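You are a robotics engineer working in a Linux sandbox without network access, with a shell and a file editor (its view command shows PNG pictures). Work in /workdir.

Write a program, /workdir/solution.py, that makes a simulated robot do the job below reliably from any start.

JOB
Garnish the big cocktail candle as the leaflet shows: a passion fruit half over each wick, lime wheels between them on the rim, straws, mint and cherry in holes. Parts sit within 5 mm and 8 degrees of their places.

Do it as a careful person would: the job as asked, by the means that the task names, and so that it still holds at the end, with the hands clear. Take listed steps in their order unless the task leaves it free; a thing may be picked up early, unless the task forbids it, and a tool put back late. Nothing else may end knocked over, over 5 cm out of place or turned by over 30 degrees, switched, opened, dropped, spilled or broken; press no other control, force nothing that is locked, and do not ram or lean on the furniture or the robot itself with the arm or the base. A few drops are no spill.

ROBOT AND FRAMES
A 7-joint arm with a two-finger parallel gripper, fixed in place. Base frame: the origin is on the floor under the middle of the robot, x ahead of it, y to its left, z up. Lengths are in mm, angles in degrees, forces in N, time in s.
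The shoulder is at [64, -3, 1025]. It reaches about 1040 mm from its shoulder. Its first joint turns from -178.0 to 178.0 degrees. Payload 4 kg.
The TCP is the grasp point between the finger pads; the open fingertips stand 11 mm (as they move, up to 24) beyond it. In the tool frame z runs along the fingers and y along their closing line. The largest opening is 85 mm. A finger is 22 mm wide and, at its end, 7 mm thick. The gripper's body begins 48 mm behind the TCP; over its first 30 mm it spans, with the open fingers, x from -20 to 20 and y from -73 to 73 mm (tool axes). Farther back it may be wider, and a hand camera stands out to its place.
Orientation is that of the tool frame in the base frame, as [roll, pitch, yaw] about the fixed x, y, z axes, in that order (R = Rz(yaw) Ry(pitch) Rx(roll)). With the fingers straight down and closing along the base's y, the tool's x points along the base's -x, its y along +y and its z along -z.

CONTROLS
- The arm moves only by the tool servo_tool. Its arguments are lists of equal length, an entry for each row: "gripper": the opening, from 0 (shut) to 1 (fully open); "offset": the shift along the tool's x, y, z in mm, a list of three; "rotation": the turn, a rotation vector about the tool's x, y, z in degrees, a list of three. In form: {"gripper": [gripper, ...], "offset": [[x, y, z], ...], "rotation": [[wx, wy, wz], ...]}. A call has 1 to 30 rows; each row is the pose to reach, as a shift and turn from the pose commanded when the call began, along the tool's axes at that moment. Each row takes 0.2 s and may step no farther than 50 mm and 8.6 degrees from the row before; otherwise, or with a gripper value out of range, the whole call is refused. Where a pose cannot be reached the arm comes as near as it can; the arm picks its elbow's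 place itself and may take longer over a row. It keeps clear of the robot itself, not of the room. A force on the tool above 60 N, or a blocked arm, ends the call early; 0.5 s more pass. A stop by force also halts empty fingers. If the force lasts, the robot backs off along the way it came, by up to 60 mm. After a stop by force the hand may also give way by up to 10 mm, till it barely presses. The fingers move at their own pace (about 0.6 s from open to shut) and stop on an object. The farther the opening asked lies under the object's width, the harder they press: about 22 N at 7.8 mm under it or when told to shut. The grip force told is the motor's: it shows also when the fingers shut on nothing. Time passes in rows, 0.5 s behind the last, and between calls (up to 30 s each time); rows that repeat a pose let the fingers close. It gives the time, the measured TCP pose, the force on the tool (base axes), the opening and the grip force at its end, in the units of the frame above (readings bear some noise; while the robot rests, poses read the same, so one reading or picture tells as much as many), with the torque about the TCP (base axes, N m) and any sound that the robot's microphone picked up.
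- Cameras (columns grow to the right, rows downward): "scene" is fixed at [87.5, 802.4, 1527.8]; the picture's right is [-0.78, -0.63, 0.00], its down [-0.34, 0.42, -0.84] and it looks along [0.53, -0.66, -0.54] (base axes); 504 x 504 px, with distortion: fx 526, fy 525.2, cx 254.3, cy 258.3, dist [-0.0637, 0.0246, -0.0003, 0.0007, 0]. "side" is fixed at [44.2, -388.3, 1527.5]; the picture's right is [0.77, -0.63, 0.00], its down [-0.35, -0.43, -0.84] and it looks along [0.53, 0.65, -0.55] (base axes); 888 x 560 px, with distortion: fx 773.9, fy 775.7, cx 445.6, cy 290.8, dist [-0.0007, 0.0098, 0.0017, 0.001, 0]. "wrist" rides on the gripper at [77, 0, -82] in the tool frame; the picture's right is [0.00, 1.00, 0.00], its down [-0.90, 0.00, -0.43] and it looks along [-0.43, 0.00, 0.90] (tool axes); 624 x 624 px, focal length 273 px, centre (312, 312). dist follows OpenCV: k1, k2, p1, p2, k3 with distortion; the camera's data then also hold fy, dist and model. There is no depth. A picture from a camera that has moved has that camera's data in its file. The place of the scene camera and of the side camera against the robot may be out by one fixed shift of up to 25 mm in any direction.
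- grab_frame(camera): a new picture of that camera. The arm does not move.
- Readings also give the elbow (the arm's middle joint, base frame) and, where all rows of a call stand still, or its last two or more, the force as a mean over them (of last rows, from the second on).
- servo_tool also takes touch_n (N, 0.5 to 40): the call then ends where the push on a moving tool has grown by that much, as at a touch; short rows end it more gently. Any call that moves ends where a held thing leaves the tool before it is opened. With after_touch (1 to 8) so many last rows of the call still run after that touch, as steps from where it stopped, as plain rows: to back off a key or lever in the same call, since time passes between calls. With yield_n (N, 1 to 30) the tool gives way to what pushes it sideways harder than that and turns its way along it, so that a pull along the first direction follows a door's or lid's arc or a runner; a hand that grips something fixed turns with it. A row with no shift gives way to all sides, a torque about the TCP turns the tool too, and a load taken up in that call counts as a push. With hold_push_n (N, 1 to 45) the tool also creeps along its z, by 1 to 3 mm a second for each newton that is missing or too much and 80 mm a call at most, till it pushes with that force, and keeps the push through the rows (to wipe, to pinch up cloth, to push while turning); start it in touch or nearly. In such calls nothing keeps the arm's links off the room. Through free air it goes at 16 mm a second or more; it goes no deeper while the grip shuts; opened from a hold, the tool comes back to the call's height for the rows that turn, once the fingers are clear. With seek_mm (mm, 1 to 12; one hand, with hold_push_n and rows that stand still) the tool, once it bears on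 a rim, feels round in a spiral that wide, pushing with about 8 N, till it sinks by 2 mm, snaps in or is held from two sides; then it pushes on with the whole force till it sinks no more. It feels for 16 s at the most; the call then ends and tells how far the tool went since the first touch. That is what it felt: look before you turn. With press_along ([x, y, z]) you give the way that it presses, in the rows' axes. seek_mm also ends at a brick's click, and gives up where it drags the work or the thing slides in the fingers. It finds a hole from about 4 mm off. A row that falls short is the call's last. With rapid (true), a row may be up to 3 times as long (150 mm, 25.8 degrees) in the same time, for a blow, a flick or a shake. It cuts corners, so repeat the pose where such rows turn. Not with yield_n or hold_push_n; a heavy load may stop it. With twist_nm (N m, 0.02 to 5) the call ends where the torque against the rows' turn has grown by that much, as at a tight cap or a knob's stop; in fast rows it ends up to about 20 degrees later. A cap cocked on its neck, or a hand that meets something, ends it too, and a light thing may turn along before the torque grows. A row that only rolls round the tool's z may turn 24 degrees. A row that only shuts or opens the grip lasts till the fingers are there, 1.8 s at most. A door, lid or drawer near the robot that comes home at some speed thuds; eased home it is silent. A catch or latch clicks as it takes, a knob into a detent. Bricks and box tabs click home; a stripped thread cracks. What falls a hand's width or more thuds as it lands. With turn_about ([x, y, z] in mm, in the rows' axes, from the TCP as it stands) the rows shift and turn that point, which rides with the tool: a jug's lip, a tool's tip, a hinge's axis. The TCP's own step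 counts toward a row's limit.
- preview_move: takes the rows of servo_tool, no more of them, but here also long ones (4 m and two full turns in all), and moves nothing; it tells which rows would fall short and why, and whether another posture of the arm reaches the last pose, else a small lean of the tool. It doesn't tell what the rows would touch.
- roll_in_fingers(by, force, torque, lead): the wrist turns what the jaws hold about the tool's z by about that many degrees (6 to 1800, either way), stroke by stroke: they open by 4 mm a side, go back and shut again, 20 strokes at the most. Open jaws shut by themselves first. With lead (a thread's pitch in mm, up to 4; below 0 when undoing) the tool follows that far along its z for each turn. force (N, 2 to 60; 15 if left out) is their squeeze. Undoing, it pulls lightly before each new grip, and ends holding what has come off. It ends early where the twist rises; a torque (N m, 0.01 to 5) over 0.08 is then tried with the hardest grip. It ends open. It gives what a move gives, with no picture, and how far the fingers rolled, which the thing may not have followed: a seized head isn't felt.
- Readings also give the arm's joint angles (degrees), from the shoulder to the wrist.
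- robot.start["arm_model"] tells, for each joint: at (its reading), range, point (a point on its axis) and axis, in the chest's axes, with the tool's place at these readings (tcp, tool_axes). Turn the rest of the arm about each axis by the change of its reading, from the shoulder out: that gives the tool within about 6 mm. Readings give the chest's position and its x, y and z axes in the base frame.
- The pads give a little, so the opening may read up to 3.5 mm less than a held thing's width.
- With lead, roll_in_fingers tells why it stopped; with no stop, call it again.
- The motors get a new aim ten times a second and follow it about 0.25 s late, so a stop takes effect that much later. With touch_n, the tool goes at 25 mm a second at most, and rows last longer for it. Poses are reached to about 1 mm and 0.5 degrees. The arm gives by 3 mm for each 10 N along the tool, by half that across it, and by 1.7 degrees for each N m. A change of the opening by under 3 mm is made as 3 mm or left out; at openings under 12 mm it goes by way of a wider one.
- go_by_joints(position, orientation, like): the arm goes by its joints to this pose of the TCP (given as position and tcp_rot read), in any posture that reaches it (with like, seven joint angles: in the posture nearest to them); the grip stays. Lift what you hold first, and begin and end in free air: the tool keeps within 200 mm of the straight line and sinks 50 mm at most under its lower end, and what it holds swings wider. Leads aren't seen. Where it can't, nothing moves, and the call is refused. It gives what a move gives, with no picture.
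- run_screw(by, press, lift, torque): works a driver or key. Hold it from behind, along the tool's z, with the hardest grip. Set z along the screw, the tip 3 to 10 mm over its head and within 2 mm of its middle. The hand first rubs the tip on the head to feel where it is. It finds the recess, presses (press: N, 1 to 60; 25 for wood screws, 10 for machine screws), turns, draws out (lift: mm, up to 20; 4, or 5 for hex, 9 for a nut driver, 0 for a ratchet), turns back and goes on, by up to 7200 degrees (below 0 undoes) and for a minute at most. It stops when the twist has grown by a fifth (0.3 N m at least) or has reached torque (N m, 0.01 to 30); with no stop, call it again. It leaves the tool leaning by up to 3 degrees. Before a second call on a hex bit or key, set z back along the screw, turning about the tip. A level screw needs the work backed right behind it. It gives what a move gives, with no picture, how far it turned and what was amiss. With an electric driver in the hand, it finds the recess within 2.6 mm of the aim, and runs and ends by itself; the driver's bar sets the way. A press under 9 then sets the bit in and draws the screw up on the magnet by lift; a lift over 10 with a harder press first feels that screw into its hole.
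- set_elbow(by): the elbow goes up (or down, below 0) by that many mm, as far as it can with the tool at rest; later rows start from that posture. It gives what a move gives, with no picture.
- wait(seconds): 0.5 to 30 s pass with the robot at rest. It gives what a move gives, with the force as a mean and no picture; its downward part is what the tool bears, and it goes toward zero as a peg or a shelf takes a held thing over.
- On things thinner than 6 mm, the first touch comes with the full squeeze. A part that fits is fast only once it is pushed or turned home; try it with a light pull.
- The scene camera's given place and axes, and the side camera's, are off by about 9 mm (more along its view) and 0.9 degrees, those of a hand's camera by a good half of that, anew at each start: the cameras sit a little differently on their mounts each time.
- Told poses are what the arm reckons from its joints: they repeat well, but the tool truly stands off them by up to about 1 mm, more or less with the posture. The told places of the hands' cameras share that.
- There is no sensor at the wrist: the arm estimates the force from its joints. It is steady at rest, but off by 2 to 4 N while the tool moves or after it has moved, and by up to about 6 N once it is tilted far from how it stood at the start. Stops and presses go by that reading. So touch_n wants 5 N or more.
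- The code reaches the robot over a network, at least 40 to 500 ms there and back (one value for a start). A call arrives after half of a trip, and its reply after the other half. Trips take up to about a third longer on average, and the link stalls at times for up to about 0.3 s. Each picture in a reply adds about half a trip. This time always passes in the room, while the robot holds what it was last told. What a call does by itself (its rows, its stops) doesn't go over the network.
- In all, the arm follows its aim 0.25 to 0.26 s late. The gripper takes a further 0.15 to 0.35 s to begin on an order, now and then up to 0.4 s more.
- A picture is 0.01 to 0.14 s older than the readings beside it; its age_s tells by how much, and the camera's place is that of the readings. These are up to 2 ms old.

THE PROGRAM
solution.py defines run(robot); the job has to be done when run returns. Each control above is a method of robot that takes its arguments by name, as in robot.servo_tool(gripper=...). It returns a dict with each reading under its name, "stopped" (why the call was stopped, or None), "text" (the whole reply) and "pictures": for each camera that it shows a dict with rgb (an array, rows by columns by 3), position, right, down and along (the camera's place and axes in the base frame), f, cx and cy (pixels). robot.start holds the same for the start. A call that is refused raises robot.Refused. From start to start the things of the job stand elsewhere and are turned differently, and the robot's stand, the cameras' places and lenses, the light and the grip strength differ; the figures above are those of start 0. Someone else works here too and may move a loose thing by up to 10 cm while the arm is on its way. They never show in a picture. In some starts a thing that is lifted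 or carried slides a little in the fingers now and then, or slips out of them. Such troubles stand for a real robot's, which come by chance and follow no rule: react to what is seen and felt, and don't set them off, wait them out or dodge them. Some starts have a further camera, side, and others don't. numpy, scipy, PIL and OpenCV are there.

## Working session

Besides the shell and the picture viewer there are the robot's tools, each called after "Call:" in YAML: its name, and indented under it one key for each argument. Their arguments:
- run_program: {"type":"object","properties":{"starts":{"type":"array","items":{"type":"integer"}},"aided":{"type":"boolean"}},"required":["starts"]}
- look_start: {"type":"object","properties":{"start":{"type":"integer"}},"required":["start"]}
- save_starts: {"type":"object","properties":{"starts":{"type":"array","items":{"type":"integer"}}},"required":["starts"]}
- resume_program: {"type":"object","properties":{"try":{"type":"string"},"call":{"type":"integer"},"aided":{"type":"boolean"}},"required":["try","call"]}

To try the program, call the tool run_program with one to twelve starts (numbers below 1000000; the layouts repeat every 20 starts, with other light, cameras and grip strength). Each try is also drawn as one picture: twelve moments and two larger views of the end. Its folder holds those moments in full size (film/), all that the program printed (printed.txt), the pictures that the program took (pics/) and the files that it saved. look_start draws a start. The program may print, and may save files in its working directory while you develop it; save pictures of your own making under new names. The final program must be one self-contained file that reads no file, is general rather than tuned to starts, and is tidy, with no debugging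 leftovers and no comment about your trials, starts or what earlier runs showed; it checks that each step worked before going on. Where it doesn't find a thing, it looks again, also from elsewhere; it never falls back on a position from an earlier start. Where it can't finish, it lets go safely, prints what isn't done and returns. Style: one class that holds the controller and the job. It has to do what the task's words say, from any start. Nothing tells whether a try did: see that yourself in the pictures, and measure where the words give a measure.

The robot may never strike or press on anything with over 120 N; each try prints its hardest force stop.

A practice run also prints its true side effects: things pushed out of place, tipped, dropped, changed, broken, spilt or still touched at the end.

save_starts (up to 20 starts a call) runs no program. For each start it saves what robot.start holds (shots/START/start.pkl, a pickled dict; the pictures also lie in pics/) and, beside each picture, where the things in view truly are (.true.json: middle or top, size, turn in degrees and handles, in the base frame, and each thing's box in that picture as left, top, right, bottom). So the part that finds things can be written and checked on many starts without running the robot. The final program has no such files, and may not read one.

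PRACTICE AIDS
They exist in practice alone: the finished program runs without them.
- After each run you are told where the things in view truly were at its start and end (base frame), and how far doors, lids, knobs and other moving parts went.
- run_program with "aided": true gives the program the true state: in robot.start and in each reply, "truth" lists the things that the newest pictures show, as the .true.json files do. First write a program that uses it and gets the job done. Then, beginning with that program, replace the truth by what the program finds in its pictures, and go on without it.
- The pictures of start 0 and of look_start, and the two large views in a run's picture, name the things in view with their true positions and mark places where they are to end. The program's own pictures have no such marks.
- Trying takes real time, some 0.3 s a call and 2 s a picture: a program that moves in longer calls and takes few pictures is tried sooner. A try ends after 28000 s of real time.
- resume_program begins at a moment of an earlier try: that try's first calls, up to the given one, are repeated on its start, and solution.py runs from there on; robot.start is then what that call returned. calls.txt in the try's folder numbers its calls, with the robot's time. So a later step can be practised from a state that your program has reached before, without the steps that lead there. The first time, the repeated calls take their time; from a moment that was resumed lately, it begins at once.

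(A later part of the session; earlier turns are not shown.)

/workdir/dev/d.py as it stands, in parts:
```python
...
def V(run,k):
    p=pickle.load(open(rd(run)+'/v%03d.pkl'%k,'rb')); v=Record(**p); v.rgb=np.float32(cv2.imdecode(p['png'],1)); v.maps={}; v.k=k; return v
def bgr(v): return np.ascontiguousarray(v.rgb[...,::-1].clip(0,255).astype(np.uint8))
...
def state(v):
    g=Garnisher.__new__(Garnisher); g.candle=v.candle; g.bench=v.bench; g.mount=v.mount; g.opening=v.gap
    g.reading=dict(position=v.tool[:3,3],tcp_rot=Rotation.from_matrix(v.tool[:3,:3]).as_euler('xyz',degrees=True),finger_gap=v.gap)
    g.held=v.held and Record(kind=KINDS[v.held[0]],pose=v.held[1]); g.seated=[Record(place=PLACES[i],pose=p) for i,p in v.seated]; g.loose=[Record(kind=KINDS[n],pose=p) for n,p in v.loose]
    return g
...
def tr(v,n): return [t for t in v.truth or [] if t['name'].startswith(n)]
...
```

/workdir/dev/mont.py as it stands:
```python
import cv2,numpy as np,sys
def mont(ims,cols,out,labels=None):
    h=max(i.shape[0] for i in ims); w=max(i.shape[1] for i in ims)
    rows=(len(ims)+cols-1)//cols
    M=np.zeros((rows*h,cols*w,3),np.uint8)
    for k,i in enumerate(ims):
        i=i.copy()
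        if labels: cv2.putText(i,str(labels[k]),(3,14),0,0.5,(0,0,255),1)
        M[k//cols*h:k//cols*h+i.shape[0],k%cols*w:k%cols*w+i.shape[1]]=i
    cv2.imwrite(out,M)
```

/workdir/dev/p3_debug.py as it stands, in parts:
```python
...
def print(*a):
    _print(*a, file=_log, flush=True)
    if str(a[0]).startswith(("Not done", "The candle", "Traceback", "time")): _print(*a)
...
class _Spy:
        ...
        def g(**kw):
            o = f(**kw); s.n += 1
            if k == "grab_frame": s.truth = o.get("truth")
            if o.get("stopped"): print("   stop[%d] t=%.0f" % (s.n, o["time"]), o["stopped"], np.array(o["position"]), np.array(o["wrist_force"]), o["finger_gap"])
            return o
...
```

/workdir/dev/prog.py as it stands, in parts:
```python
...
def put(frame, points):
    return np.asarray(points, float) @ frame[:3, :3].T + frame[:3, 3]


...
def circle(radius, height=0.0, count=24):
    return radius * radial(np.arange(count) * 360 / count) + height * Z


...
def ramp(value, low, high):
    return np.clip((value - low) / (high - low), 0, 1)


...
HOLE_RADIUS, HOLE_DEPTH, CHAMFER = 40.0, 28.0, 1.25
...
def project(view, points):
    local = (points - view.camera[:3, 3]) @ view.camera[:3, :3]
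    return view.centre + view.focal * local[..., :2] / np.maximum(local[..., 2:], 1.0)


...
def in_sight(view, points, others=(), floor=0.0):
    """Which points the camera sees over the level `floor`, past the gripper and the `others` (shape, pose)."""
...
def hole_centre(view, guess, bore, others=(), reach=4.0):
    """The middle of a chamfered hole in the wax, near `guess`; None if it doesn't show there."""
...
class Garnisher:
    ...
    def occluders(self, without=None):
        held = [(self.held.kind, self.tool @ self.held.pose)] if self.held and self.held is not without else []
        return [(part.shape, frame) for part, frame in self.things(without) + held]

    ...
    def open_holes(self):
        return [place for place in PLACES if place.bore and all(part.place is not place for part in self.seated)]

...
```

```bash
cd /workdir/dev; cat > t10.py <<'E'
from d import *
ims=[]
for run,k in (('009_start9',42),('009_start12',30),('009_start13',42),('009_start13',57),('009_start13',58),('009_start13',59)):
    v=V(run,k); g=state(v); im=bgr(v)
    for pl in g.open_holes():
        c=put(g.candle,pl.mouth); sp=circle(1,count=36); n=in_sight(v,c+(pl.bore+CHAMFER)*sp,g.occluders()).sum()
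        h=hole_centre(v,c,pl.bore,g.occluders()); print(run,k,pl.mouth,n,None if h is None else h-c)
        cv2.circle(im,tuple(project(v,c).round().astype(int).tolist()),2,(255,0,0),-1)
    ims.append(cv2.resize(im,(468,468),interpolation=cv2.INTER_AREA))
mont(ims,3,'a.png')
E
python t10.py; python - <<'E'
import pickle,glob,numpy as np
for f in sorted(glob.glob('/workdir/shots/*/start.pkl'))[:20]:
    s=pickle.load(open(f,'rb')); print(f.split('/')[-2],s['chest position'],s['chest axes'][0],s['position'],s['arm_model']['point'][0])
E
```

```text
009_start9 42 [0. 0. 0.] 0 None
009_start9 42 [40.  0.  0.] 0 None
009_start9 42 [-20.    34.64   0.  ] 0 None
009_start9 42 [-20.   -34.64   0.  ] 4 None
009_start12 30 [0. 0. 0.] 0 None
009_start12 30 [40.  0.  0.] 0 None
009_start12 30 [-20.    34.64   0.  ] 0 None
009_start12 30 [-20.   -34.64   0.  ] 0 None
009_start13 42 [0. 0. 0.] 0 None
009_start13 42 [40.  0.  0.] 0 None
009_start13 42 [-20.    34.64   0.  ] 0 None
009_start13 42 [-20.   -34.64   0.  ] 0 None
009_start13 57 [0. 0. 0.] 36 [-0.3 -0.3  0. ]
009_start13 57 [40.  0.  0.] 36 [-0.3  0.2  0. ]
009_start13 57 [-20.    34.64   0.  ] 36 [-0.8 -0.3  0. ]
009_start13 57 [-20.   -34.64   0.  ] 36 [-0.4  0.2  0. ]
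009_start13 58 [0. 0. 0.] 0 None
009_start13 58 [40.  0.  0.] 36 [-0.7  0.   0. ]
009_start13 58 [-20.    34.64   0.  ] 0 None
009_start13 58 [-20.   -34.64   0.  ] 36 [-0.4  0.1  0. ]
009_start13 59 [0. 0. 0.] 0 None
009_start13 59 [40.  0.  0.] 36 [-1.1  0.5  0. ]
009_start13 59 [-20.    34.64   0.  ] 0 None
009_start13 59 [-20.   -34.64   0.  ] 36 [-1.4  0.1  0. ]
0 [-0.1, -0.1, 1025.0] [1.0, -0.0002, 0.0] [273.3, 259.6, 1166.1] [60.0, 0.0, -128.4]
1 [-0.0, -0.0, 1024.7] [1.0, -0.0002, 0.0] [272.4, -259.3, 1166.3] [60.0, 0.0, -128.4]
10 [-0.0, 0.1, 1024.8] [1.0, -0.0002, 0.0] [372.0, -58.5, 1197.8] [60.0, 0.0, -128.4]
11 [0.0, 0.2, 1024.7] [1.0, -0.0002, 0.0] [376.1, 19.5, 1166.6] [60.0, 0.0, -128.4]
12 [-0.1, 0.1, 1025.0] [1.0, -0.0002, 0.0] [377.1, -256.0, 1200.3] [60.0, 0.0, -128.4]
13 [0.2, -0.2, 1025.0] [1.0, 0.0, 0.0] [297.1, -230.8, 1167.2] [60.0, 0.0, -128.4]
14 [-0.1, -0.0, 1024.9] [1.0, 0.0, 0.0] [405.4, -216.6, 1166.0] [60.0, 0.0, -128.4]
15 [-0.0, 0.1, 1024.9] [1.0, 0.0, 0.0] [375.9, -1.5, 1166.5] [60.0, 0.0, -128.4]
16 [0.1, 0.2, 1024.9] [1.0, -0.0002, 0.0] [370.1, -67.9, 1188.5] [60.0, 0.0, -128.4]
17 [-0.1, 0.1, 1024.8] [1.0, -0.0002, 0.0] [208.7, 313.0, 1186.8] [60.0, 0.0, -128.4]
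18 [0.1, 0.1, 1024.8] [1.0, -0.0002, 0.0] [357.8, 115.7, 1165.9] [60.0, 0.0, -128.4]
19 [-0.0, -0.1, 1025.0] [1.0, -0.0002, 0.0] [338.1, 165.6, 1166.9] [60.0, 0.0, -128.4]
2 [0.0, -0.0, 1024.8] [1.0, -0.0002, 0.0] [375.9, -20.3, 1199.4] [60.0, 0.0, -128.4]
3 [-0.0, 0.1, 1024.7] [1.0, -0.0002, 0.0] [352.0, 296.1, 1166.4] [60.0, 0.0, -128.4]
4 [0.0, -0.2, 1024.7] [1.0, -0.0002, 0.0] [349.3, -139.4, 1222.8] [60.0, 0.0, -128.4]
5 [-0.1, -0.2, 1024.8] [1.0, -0.0002, 0.0] [369.8, -273.6, 1166.2] [60.0, 0.0, -128.4]
6 [-0.1, 0.0, 1024.9] [1.0, -0.0002, 0.0] [382.7, 254.6, 1198.0] [60.0, 0.0, -128.4]
7 [-0.0, 0.0, 1024.9] [1.0, -0.0002, 0.0] [258.2, 273.6, 1194.5] [60.0, 0.0, -128.4]
8 [-0.1, 0.1, 1024.8] [1.0, -0.0002, 0.0] [347.3, -146.1, 1166.1] [60.0, 0.0, -128.4]
9 [-0.1, 0.0, 1024.6] [1.0, -0.0002, 0.0] [367.5, -81.7, 1166.1] [60.0, 0.0, -128.4]
```

View /workdir/dev/a.png

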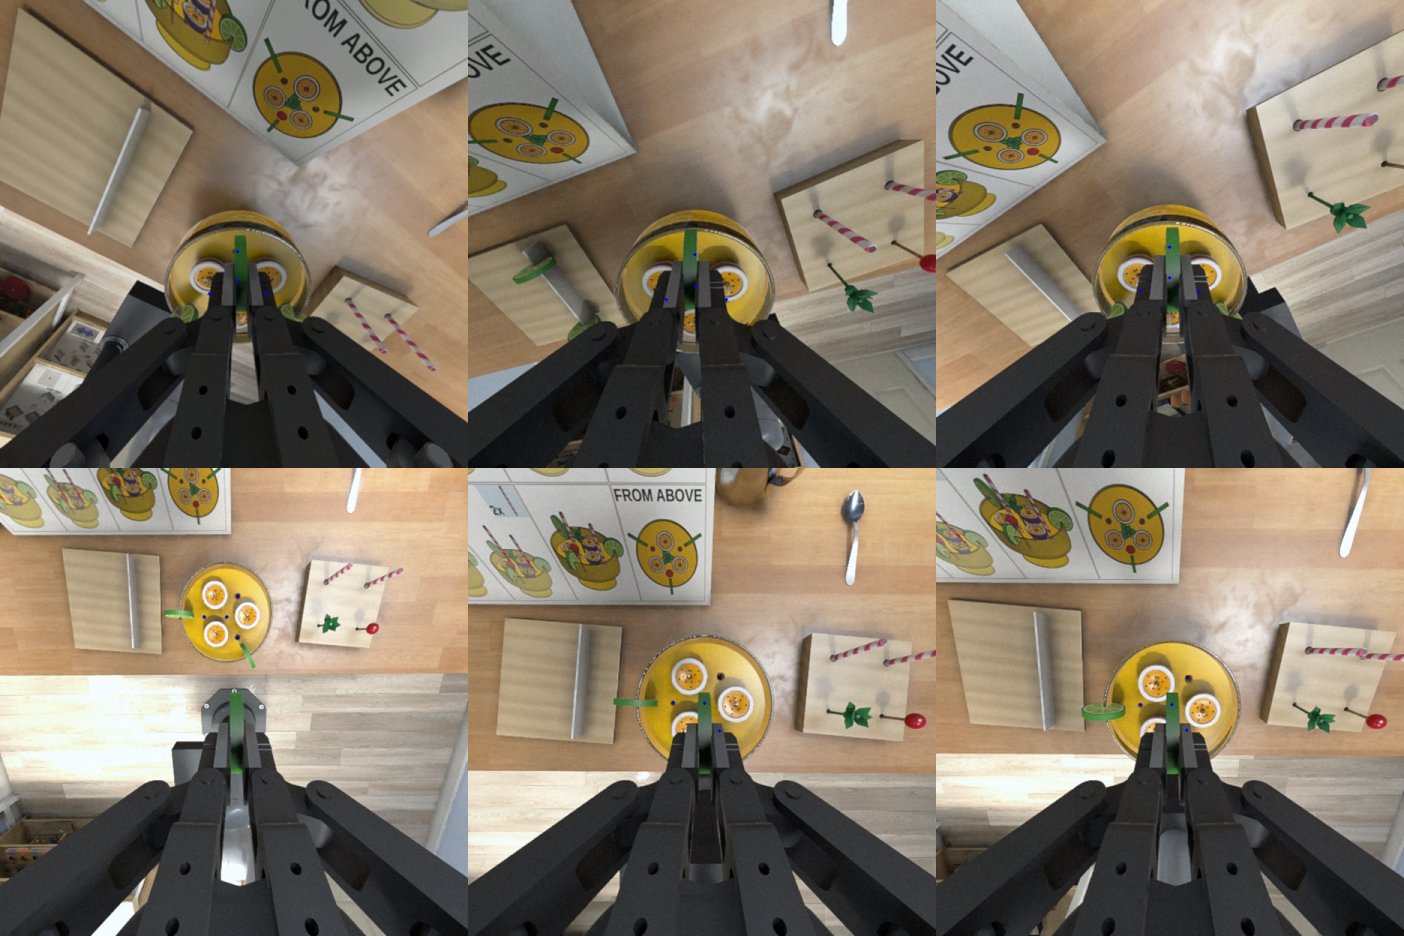

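```bash
cd /workdir/runs; grep -H "MOVED\|stop\[\|False" 009_start{7,8,10,9,12,13}/log.txt | cut -c1-250; echo; grep "held" 009_start*/log.txt | python -c "
import sys,re,numpy as np
for l in sys.stdin:
    m=re.search(r'moved \[(.*?)\] \[(.*?)\]',l); a=np.array(m.group(1).split(),float); b=np.array(m.group(2).split(),float)
    if np.linalg.norm(a)>2.6 or np.linalg.norm(b[:2])>4: print(l.strip()[:200])
"; cut -c1-200 009_start10/log.txt | tail -45
```

```text
009_start7/log.txt:   stop[264] t=367 stopped in row 8: the force on the tool changed by as much as was asked; the commanded pose now lies on the row's line, as far along as the tool got [ 591.5   27.7 1044.8] [0.8 0.1 1.5] 34.0
009_start8/log.txt:   stop[113] t=174 stopped in row 8: the force on the tool changed by as much as was asked; the commanded pose now lies on the row's line, as far along as the tool got [ 482.   -19.5 1008.6] [ 0.2 -0.6  0.9] 40.4
009_start8/log.txt:   stop[299] t=433 stopped in row 11: the force on the tool changed by as much as was asked; the commanded pose now lies on the row's line, as far along as the tool got [ 460.2  -51.4 1059.8] [-0.7 -0.8 -0.8] 20.4
009_start10/log.txt:  take False 54.4
009_start10/log.txt:   stop[178] t=267 stopped in row 7: the force on the tool changed by as much as was asked; the commanded pose now lies on the row's line, as far along as the tool got [ 376.4   28.3 1032.5] [0.1 0.2 1.5] 7.0
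009_start10/log.txt:   stop[215] t=318 stopped in row 7: the force on the tool changed by as much as was asked; the commanded pose now lies on the row's line, as far along as the tool got [ 492.1  -34.9 1033.1] [ 0.8 -0.7  2.1] 7.0
009_start10/log.txt:   stop[296] t=431 stopped in row 7: the force on the tool changed by as much as was asked; the commanded pose now lies on the row's line, as far along as the tool got [ 458.8   21.7 1045.7] [-0.1  1.2  2.8] 34.4
009_start9/log.txt:  track v42 False [0. 0.]
009_start9/log.txt:  track v47 False [0. 0.]
009_start9/log.txt:  track v51 False [0. 0.]
009_start12/log.txt:  track v30 False [0. 0.]
009_start12/log.txt:  track v34 False [0. 0.]
009_start12/log.txt:  track v38 False [0. 0.]
009_start13/log.txt:   stop[191] t=329 stopped in row 5: the force on the tool changed by as much as was asked; the commanded pose now lies on the row's line, as far along as the tool got [ 486.5  -24.2 1032.7] [-1.3  0.2  0.8] 6.8
009_start13/log.txt:  track v42 False [0. 0.]
009_start13/log.txt:  track v49 False [0. 0.]
009_start13/log.txt:  track v56 False [0. 0.]

009_start10/log.txt:  held v63 0.65 err [-0.2 -2.8  0.6] tilt 4.8/1 moved [-0.  -0.1  0.1] [ 4.6 -1.2  0.2] z -28.9 yaw 191 gap 20.7
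009_start10/log.txt:  held v64 0.85 err [-0.7 -0.5 -0.3] tilt 4.8/5 moved [ 0.3 -0.1 -0.3] [-4.6 -0.2 -0.3] z 84.0 yaw 191 gap 20.7
009_start10/log.txt:  held v66 0.64 err [-1.  -2.6  0.5] tilt 5.6/1 moved [-0.1 -0.1  0.1] [ 5.1 -1.6  0.4] z -28.7 yaw 191 gap 20.7
009_start10/log.txt:  held v67 0.88 err [-1.3 -0.   1.2] tilt 5.0/5 moved [-0.9  0.1  0.6] [-4.7  1.6 -0.6] z 83.4 yaw 191 gap 20.7
009_start13/log.txt:  held v15 0.88 err [0.1 0.3 1.7] tilt 1.0/1 moved [-0.6 -0.5 -3. ] [-0.8  0.6 -0.4] z 58.4 yaw 145 gap 40.4
009_start13/log.txt:  held v49 0.88 err [ 0.9 -0.5  0.3] tilt 0.2/0 moved [1.7 0.  3. ] [-0.1 -0.1 -0.2] z 87.3 yaw 151 gap 7.2
  held v48 0.91 err [-0.   0.1  0.5] tilt 0.5/1 moved [-0.5 -0.3  0.1] [ 0.3  0.  -0.2] z 89.0 yaw 60 gap 7.0
  held v49 0.92 err [ 0.6 -0.2 -0.3] tilt 0.5/1 moved [ 0.7 -0.1 -0.5] [-0.1  0.1  0.2] z 65.9 yaw 60 gap 7.0
  held v50 0.88 err [-0.1 -0.4 -0.4] tilt 0.4/0 moved [-0.7  0.   0.4] [ 0.3 -0.   0. ] z 27.0 yaw 61 gap 7.0
  sits v51 True 0.98 [1.3 0.1] err [-0.5 -0.9  0.5] tilt 0.0/0
examine v53 c262 t=383 mint sprig 0.90 err [ 1.   2.7 -1.2] tilt 2.8/3 yaw 133 tilt 3
  shut 34.4 32.6 [ 0.  -0.2  1.5]
  take True 34.4
  held v54 0.82 err [-1.  -3.6 -1.1] tilt 0.7/2 moved [ 0.7 -0.2 -1.3] [ 0.4  0.7 -0.3] z 66.1 yaw 121 gap 34.4
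  held v55 0.73 err [ 0.3 -2.5 -1.4] tilt 0.9/1 moved [ 0.5  0.  -0.5] [0.3 0.8 0.5] z 16.4 yaw 120 gap 34.4
  held v56 0.73 err [-0.7 -2.8 -1.4] tilt 0.5/0 moved [ 0.2 -0.1 -0.2] [-0.3 -0.1 -0.7] z 15.5 yaw 121 gap 34.4
   stop[296] t=431 stopped in row 7: the force on the tool changed by as much as was asked; the commanded pose now lies on the row's line, as far along as the tool got [ 458.8   21.7 1045.7] [-0.1  1.
  held v57 0.71 err [-2.2 -2.7 -1.7] tilt 2.7/1 moved [-0.2  0.2  0. ] [ 0.  -2.8  0.6] z -27.1 yaw 120 gap 34.4
  sits v58 True 0.79 [1.9 2. ] err [2.8 2.7 1. ] tilt 0.0/3
examine v60 c305 t=441 cherry pick 0.98 err [ 0.6 -0.7  1. ] tilt 2.7/3 yaw 91 tilt 3
  shut 20.7 32.5 [-0.5  1.   1. ]
  take True 20.7
  held v61 0.77 err [ 0.1 -0.4 -0.6] tilt 1.2/1 moved [-0.8 -0.6  1.1] [-0.9  0.7 -0.1] z 82.1 yaw 190 gap 20.7
  held v62 0.81 err [-0.1 -0.2  0.1] tilt 0.9/1 moved [-0.3 -0.   0.5] [ 0.  -1.2  0. ] z 15.4 yaw 191 gap 20.7
  held v63 0.65 err [-0.2 -2.8  0.6] tilt 4.8/1 moved [-0.  -0.1  0.1] [ 4.6 -1.2  0.2] z -28.9 yaw 191 gap 20.7
  held v64 0.85 err [-0.7 -0.5 -0.3] tilt 4.8/5 moved [ 0.3 -0.1 -0.3] [-4.6 -0.2 -0.3] z 84.0 yaw 191 gap 20.7
  held v65 0.86 err [-1.2 -0.3  0.2] tilt 0.5/0 moved [-0.3  0.1  0.2] [-0.2  0.1  0.1] z 16.3 yaw 191 gap 20.7
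  held v66 0.64 err [-1.  -2.6  0.5] tilt 5.6/1 moved [-0.1 -0.1  0.1] [ 5.1 -1.6  0.4] z -28.7 yaw 191 gap 20.7
  held v67 0.88 err [-1.3 -0.   1.2] tilt 5.0/5 moved [-0.9  0.1  0.6] [-4.7  1.6 -0.6] z 83.4 yaw 191 gap 20.7
  held v68 0.89 err [-1.  -0.3  0.7] tilt 0.7/1 moved [ 0.7  0.  -0.4] [-0.4 -0.6  0.3] z 16.8 yaw 191 gap 20.7
  held v69 0.65 err [ 0.8 -0.8  0.3] tilt 0.6/3 moved [ 0.5 -0.  -0.7] [ 0.8 -0.2  0.2] z -28.7 yaw 191 gap 20.7
  sits v70 True 0.88 [2.5 0.3] err [-1.2  0.3  0.5] tilt 0.0/3
examine v72 c382 t=555 straw 0.83 err [ 0.3  0.2 -0.4] tilt 0.2/0 yaw 98 tilt 0
  shut 8.1 32.7 [-0.6 -0.4 -0.1]
  take True 8.1
  held v73 0.88 err [0.2 0.2 0.6] tilt 0.2/0 moved [ 0.1 -0.4  0.1] [  0.2   0.1 -25.7] z 84.0 yaw 325 gap 8.1
  track v73 True [-0.2  1.2]
  held v74 0.84 err [0.7 0.2 0.6] tilt 0.1/0 moved [-0.  -0.2 -0. ] [-0.  -0.   2.1] z 15.0 yaw 325 gap 8.1
  held v75 0.85 err [0.8 0.1 0.5] tilt 0.2/0 moved [ 0.1 -0.1 -0.1] [-0.2  0.  -2.3] z -28.9 yaw 325 gap 8.1
  sits v76 True 0.86 [0.9 0.3] err [-0.2  0.8  0.5] tilt 0.0/0
examine v78 c420 t=614 straw 0.82 err [ 0.8 -0.1 -0.4] tilt 0.2/0 yaw 299 tilt 0
  shut 7.8 32.7 [-0.4  0.8 -0.2]
  take True 7.8
  held v79 0.87 err [ 0.3 -0.6  0.1] tilt 0.7/1 moved [ 0.1 -0.2  0.1] [ -0.    0.2 -32.7] z 95.4 yaw 75 gap 7.8
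  track v79 True [-0.5 -0.8]
  held v80 0.88 err [-0.1  0.2 -0.2] tilt 0.3/0 moved [ 0.2 -0.  -0.3] [-0.1 -0.1 -0.8] z 16.8 yaw 75 gap 7.8
  track v80 True [0.4 0.8]
  held v81 0.91 err [ 0.3 -0.5 -0.3] tilt 0.1/0 moved [ 0.4 -0.1 -0.3] [ 0.   0.  -4.6] z -28.2 yaw 75 gap 7.8
  sits v82 True 0.92 [1.2 0.4] err [0.2 0.1 0.5] tilt 0.0/0
The candle is garnished.
time 670.2 calls 456 pictures 82Traceback (most recent call last):
  File "<string>", line 4, in <module>
    m=re.search(r'moved \[(.*?)\] \[(.*?)\]',l); a=np.array(m.group(1).split(),float); b=np.array(m.group(2).split(),float)
                                                            ^^^^^^^
AttributeError: 'NoneType' object has no attribute 'group'
```

```bash
cd /workdir/runs; cut -c1-250 009_start10/log.txt | head -24; python - <<'E'
import json,glob
for f in sorted(glob.glob('/workdir/shots/*/pics/*scene*.true.json'))[:1]:
    print(json.load(open(f)))
E
```

```text
cal v9 [-5.  -1.1  0. ] [0.4 0.2 0.4] [453.6  29.7 978.5] -179.3 [([454.0, 30.0, 956.0], -179.0)]
survey v12 2.3s pa 0.86 [547 275] | pa 0.85 [415 275] | pa 0.85 [481 275] | li 0.92 [481 185] | li 0.81 [539 184] | li 0.75 [423 185] | mi 0.69 [ 461 -154] | ch 0.86 [ 436 -237] | st 0.76 [ 538 -180] | st 0.76 [ 515 -257]
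examine v14 c29 t=47 passion fruit half 0.81 err [-0.2  0.7 -0.1] tilt 0.7/0 yaw 316 tilt 1
  shut 42.2 33.0 [1.6 1.  0.4]
  take True 42.2
  held v15 0.89 err [ 0.2 -0.2 -0.9] tilt 0.7/1 moved [-0.4 -0.9 -0.3] [ 0.5 -0.1 -1.9] z 55.9 yaw 246 gap 42.2
  held v16 0.89 err [ 0.6 -0.6 -1.1] tilt 0.1/0 moved [ 0. -0. -0.] [-0.2  0.  -0.5] z 50.1 yaw 246 gap 42.2
  held v17 0.88 err [ 1.  -0.2 -1.2] tilt 0.5/1 moved [ 0.6 -0.1 -0.7] [ 0.2  0.8 -0.5] z 1.2 yaw 246 gap 42.2
  sits v18 True 0.86 [1.3 1.1] err [ 0.   0.4 -0. ] tilt 0.0/0
examine v20 c66 t=99 passion fruit half 0.81 err [-0.7  0.6  1.3] tilt 0.1/0 yaw 315 tilt 0
  shut 0.0 26.7 [ 0.1 -1.4  0.8]
  take False 54.4
survey v23 2.4s pa 0.83 [431 247] | pa 0.82 [481 275] | li 0.91 [481 185] | li 0.84 [539 184] | li 0.82 [423 185] | mi 0.73 [ 461 -155] | ch 0.88 [ 436 -237] | st 0.75 [ 539 -181] | st 0.75 [ 515 -257]
examine v25 c88 t=133 passion fruit half 0.84 err [-0.3 -0.2  0.6] tilt 0.9/0 yaw 79 tilt 1
  shut 40.7 32.6 [0.4 0.4 0.5]
  take True 40.7
  held v26 0.91 err [ 0.7  0.1 -0.5] tilt 1.2/1 moved [-0.2 -0.4  0.3] [-1.  -0.4 -0.6] z 55.5 yaw 186 gap 40.7
  held v27 0.93 err [ 0.9 -0.4 -1. ] tilt 0.7/0 moved [ 0.6 -0.  -0.7] [ 0.1  0.7 -0.1] z 1.0 yaw 185 gap 40.7
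  sits v28 True 0.89 [1.6 1.3] err [ 0.8  0.3 -0. ] tilt 0.0/0
examine v30 c119 t=180 passion fruit half 0.81 err [-0.2  0.6 -0.1] tilt 1.3/0 yaw 266 tilt 1
  shut 41.1 32.9 [0.3 0.7 0.2]
  take True 41.1
  held v31 0.92 err [ 0.4 -0.7 -0.7] tilt 1.6/1 moved [-0.5 -0.4 -0.1] [0.8 1.1 0.6] z 55.8 yaw 111 gap 41.1
  held v32 0.90 err [ 1.  -0.4 -1.2] tilt 1.3/0 moved [ 0.8 -0.1 -1. ] [-0.2  1.   0.8] z 1.2 yaw 111 gap 41.1
{'time_s': 0.0, 'things': [{'name': 'big cocktail candle', 'centre': [511.0, 178.0, 956.0], 'size': [160.0, 160.0, 112.0], 'yaw': -96.0, 'tilt': 0, 'foot_top_z': [900.0, 1012.0], 'box': [231, 256, 324, 345]}, {'name': 'passion fruit half', 'centre': [464.0, 427.0, 919.0], 'size': [43.0, 41.0, 21.0], 'yaw': -85.0, 'tilt': 0, 'foot_top_z': [908.0, 929.0], 'box': [188, 401, 218, 428]}, {'name': 'passion fruit half', 'centre': [530.0, 432.0, 919.0], 'size': [43.0, 41.0, 21.0], 'yaw': -85.0, 'tilt': 0, 'foot_top_z': [908.0, 929.0], 'box': [154, 383, 183, 409]}, {'name': 'passion fruit half', 'centre': [595.0, 437.0, 919.0], 'size': [43.0, 41.0, 21.0], 'yaw': -85.0, 'tilt': 0, 'foot_top_z': [908.0, 929.0], 'box': [123, 366, 151, 391]}, {'name': 'lime wheel', 'centre': [479.0, 338.0, 937.0], 'size': [48.0, 7.0, 48.0], 'yaw': -85.0, 'tilt': 0, 'foot_top_z': [913.0, 961.0], 'box': [223, 353, 244, 384]}, {'name': 'lime wheel', 'centre': [537.0, 342.0, 937.0], 'size': [48.0, 7.0, 48.0], 'yaw': -85.0, 'tilt': 0, 'foot_top_z': [913.0, 961.0], 'box': [194, 340, 215, 369]}, {'name': 'lime wheel', 'centre': [594.0, 347.0, 937.0], 'size': [48.0, 7.0, 48.0], 'yaw': -85.0, 'tilt': 0, 'foot_top_z': [913.0, 961.0], 'box': [166, 328, 188, 356]}, {'name': 'striped wax straw', 'centre': [585.0, -34.0, 961.0], 'size': [8.0, 8.0, 110.0], 'yaw': -90.0, 'tilt': 0, 'foot_top_z': [906.0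, 1016.0], 'box': [305, 215, 310, 252]}, {'name': 'striped wax straw', 'centre': [584.0, -114.0, 961.0], 'size': [8.0, 8.0, 110.0], 'yaw': -90.0, 'tilt': 0, 'foot_top_z': [906.0, 1016.0], 'box': [324, 201, 330, 237]}, {'name': 'cherry pick', 'centre': [503.0, -115.0, 946.0], 'size': [21.0, 21.0, 80.0], 'yaw': -90.0, 'tilt': 3, 'foot_top_z': [905.0, 986.0], 'box': [356, 224, 367, 248]}, {'name': 'mint sprig', 'centre': [503.0, -34.0, 955.0], 'size': [34.0, 35.0, 97.0], 'yaw': -91.0, 'tilt': 3, 'foot_top_z': [905.0, 1004.0], 'box': [331, 231, 349, 264]}, {'name': 'fruit board', 'centre': [533.0, 387.0, 917.0], 'size': [190.0, 190.0, 35.0], 'yaw': -85.0, 'tilt': 0, 'foot_top_z': [900.0, 935.0], 'box': [103, 334, 270, 457]}]}
```

```bash
cd /workdir/dev; cat > t11.py <<'E'
from d import *
ims=[]
for run in ('009_start5','009_start14','008_start0'):
    for k in (10,11,12):
        v=V(run,k); ims.append(cv2.resize(bgr(v)[:400],(437,280),interpolation=cv2.INTER_AREA))
    print([ (t['centre'],t['size'],t['yaw'],t['tilt']) for t in tr(v,'garn')], v.camera[:3,3])
mont(ims,3,'a.png')
import json
for s in range(20):
    T={}
    for f in glob.glob('/workdir/shots/%d/pics/*.true.json'%s):
        for t in json.load(open(f))['things']: T.setdefault(t['name'][:5],t)
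    print(s,*[(k,T[k]['centre'][:2],T[k]['yaw']) for k in ('big c','fruit','pick ','garni') if k in T])
E
python t11.py
```

```text
[([860.0, 265.0, 1033.0], [420.0, 193.0, 265.0], -90.0, 0)] [ 679.19  200.25 1329.23]
[([810.0, 315.0, 1033.0], [420.0, 193.0, 265.0], -90.0, 0)] [ 606.92  243.61 1327.02]
[([760.0, 365.0, 1033.0], [420.0, 193.0, 265.0], -90.0, 0)] [ 546.09  351.   1326.66]
0 ('big c', [511.0, 178.0], -96.0) ('fruit', [533.0, 387.0], -85.0)
1 ('big c', [622.0, -46.0], -91.0) ('pick ', [620.0, -239.0], -100.0)
2 ('big c', [481.0, 107.0], -54.0) ('pick ', [479.0, -128.0], -98.0)
3 ('big c', [469.0, 41.0], -99.0) ('fruit', [480.0, 280.0], -90.0) ('garni', [710.0, 265.0], -90.0)
4 ('big c', [411.0, -52.0], -98.0) ('pick ', [444.0, -284.0], -88.0)
5 ('big c', [646.0, 28.0], -91.0) ('pick ', [622.0, -185.0], -100.0)
6 ('big c', [437.0, 8.0], -83.0) ('fruit', [430.0, 230.0], -90.0) ('garni', [660.0, 215.0], -90.0)
7 ('big c', [586.0, 34.0], -80.0) ('fruit', [578.0, 270.0], -92.0)
8 ('big c', [500.0, -51.0], -90.0) ('fruit', [482.0, 180.0], -90.0) ('pick ', [476.0, -287.0], -96.0)
9 ('big c', [520.0, 101.0], -115.0) ('pick ', [522.0, -132.0], -81.0)
10 ('big c', [454.0, 30.0], -89.0) ('fruit', [480.0, 230.0], -90.0) ('pick ', [488.0, -207.0], -107.0)
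11 ('big c', [475.0, 28.0], -95.0) ('fruit', [480.0, 230.0], -90.0) ('pick ', [496.0, -230.0], -103.0) ('garni', [710.0, 215.0], -90.0)
12 ('big c', [576.0, -16.0], 71.0) ('pick ', [557.0, -219.0], -84.0)
13 ('big c', [555.0, 14.0], 180.0) ('pick ', [580.0, -216.0], -95.0)
14 ('big c', [568.0, 77.0], -93.0) ('pick ', [594.0, -137.0], -95.0)
15 ('big c', [530.0, -52.0], -69.0) ('fruit', [530.0, 199.0], -90.0) ('pick ', [535.0, -249.0], -90.0) ('garni', [760.0, 165.0], -90.0)
16 ('big c', [428.0, 2.0], 38.0) ('fruit', [426.0, 250.0], -88.0) ('pick ', [440.0, -234.0], -88.0) ('garni', [660.0, 215.0], -90.0)
17 ('big c', [497.0, 72.0], -104.0) ('fruit', [480.0, 330.0], -90.0)
18 ('big c', [475.0, -31.0], -95.0) ('fruit', [480.0, 230.0], -90.0) ('pick ', [495.0, -223.0], -88.0) ('garni', [710.0, 215.0], -90.0)
19 ('big c', [584.0, -50.0], 168.0) ('fruit', [582.0, 195.0], -94.0)
```

View /workdir/dev/a.png

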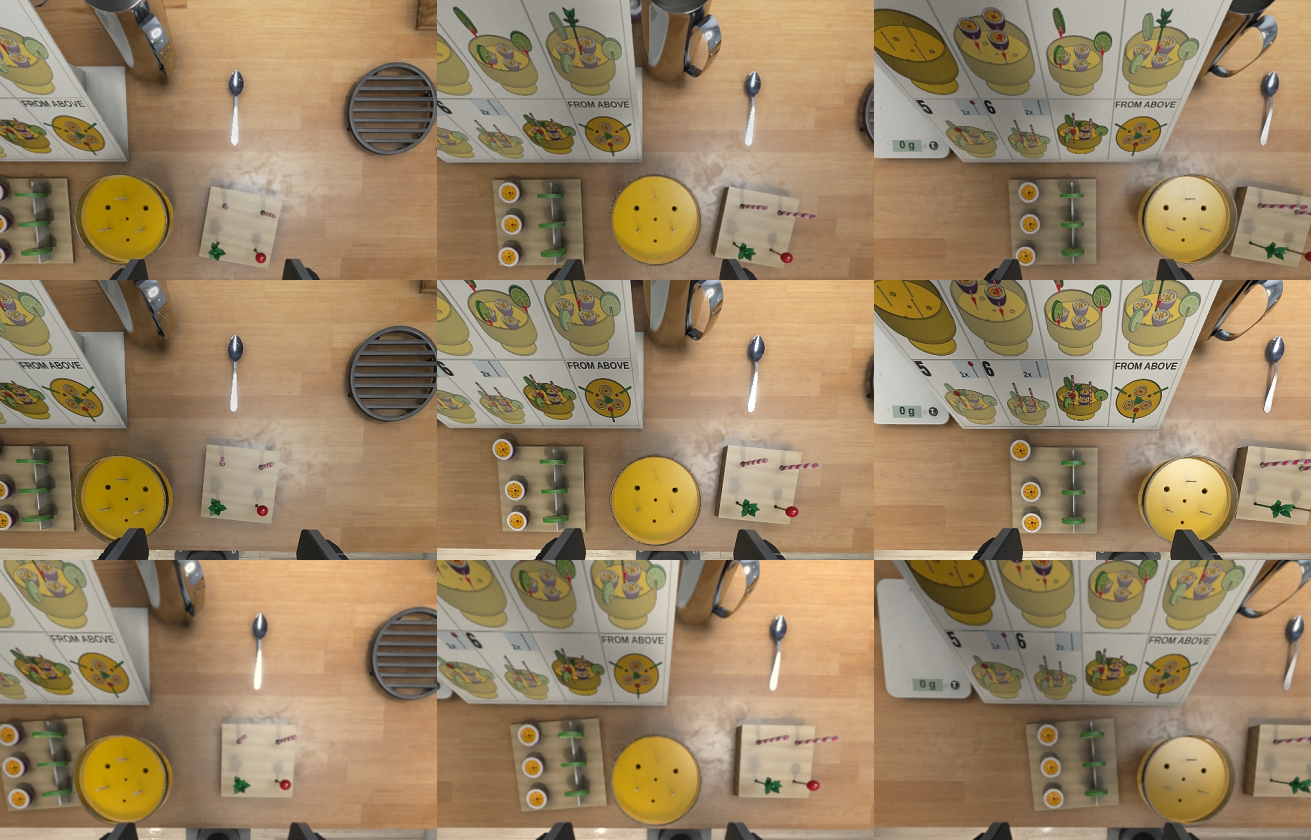

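```bash
cd /workdir/dev; cat > t12.py <<'E'
from d import *
ims=[]
for run,k in (('009_start5',10),('009_start14',12),('008_start0',4)):
    v=V(run,k); t=tr(V(run,12),'garn')[0]['centre']; im=bgr(v)
    for sl,c in ((60,(255,0,0)),(80,(0,255,0)),(100,(0,0,255))):
        for y in (-210,210):
            a=project(v,np.array([[t[0]-96.5,t[1]+y,900],[t[0]-96.5+sl*0.7,t[1]+y,900+265*0.7]])).round().astype(int); cv2.line(im,tuple(a[0].tolist()),tuple(a[1].tolist()),c,1)
    ims.append(im[:330])
    r,g,b=cv2.split(v.rgb+6); ims.append(cv2.cvtColor((ramp(b/r,0.6,1.0)*255).astype(np.uint8),cv2.COLOR_GRAY2BGR)[:330])
mont(ims,2,'a.png')
E
python t12.py
```

```text
(no output)
```

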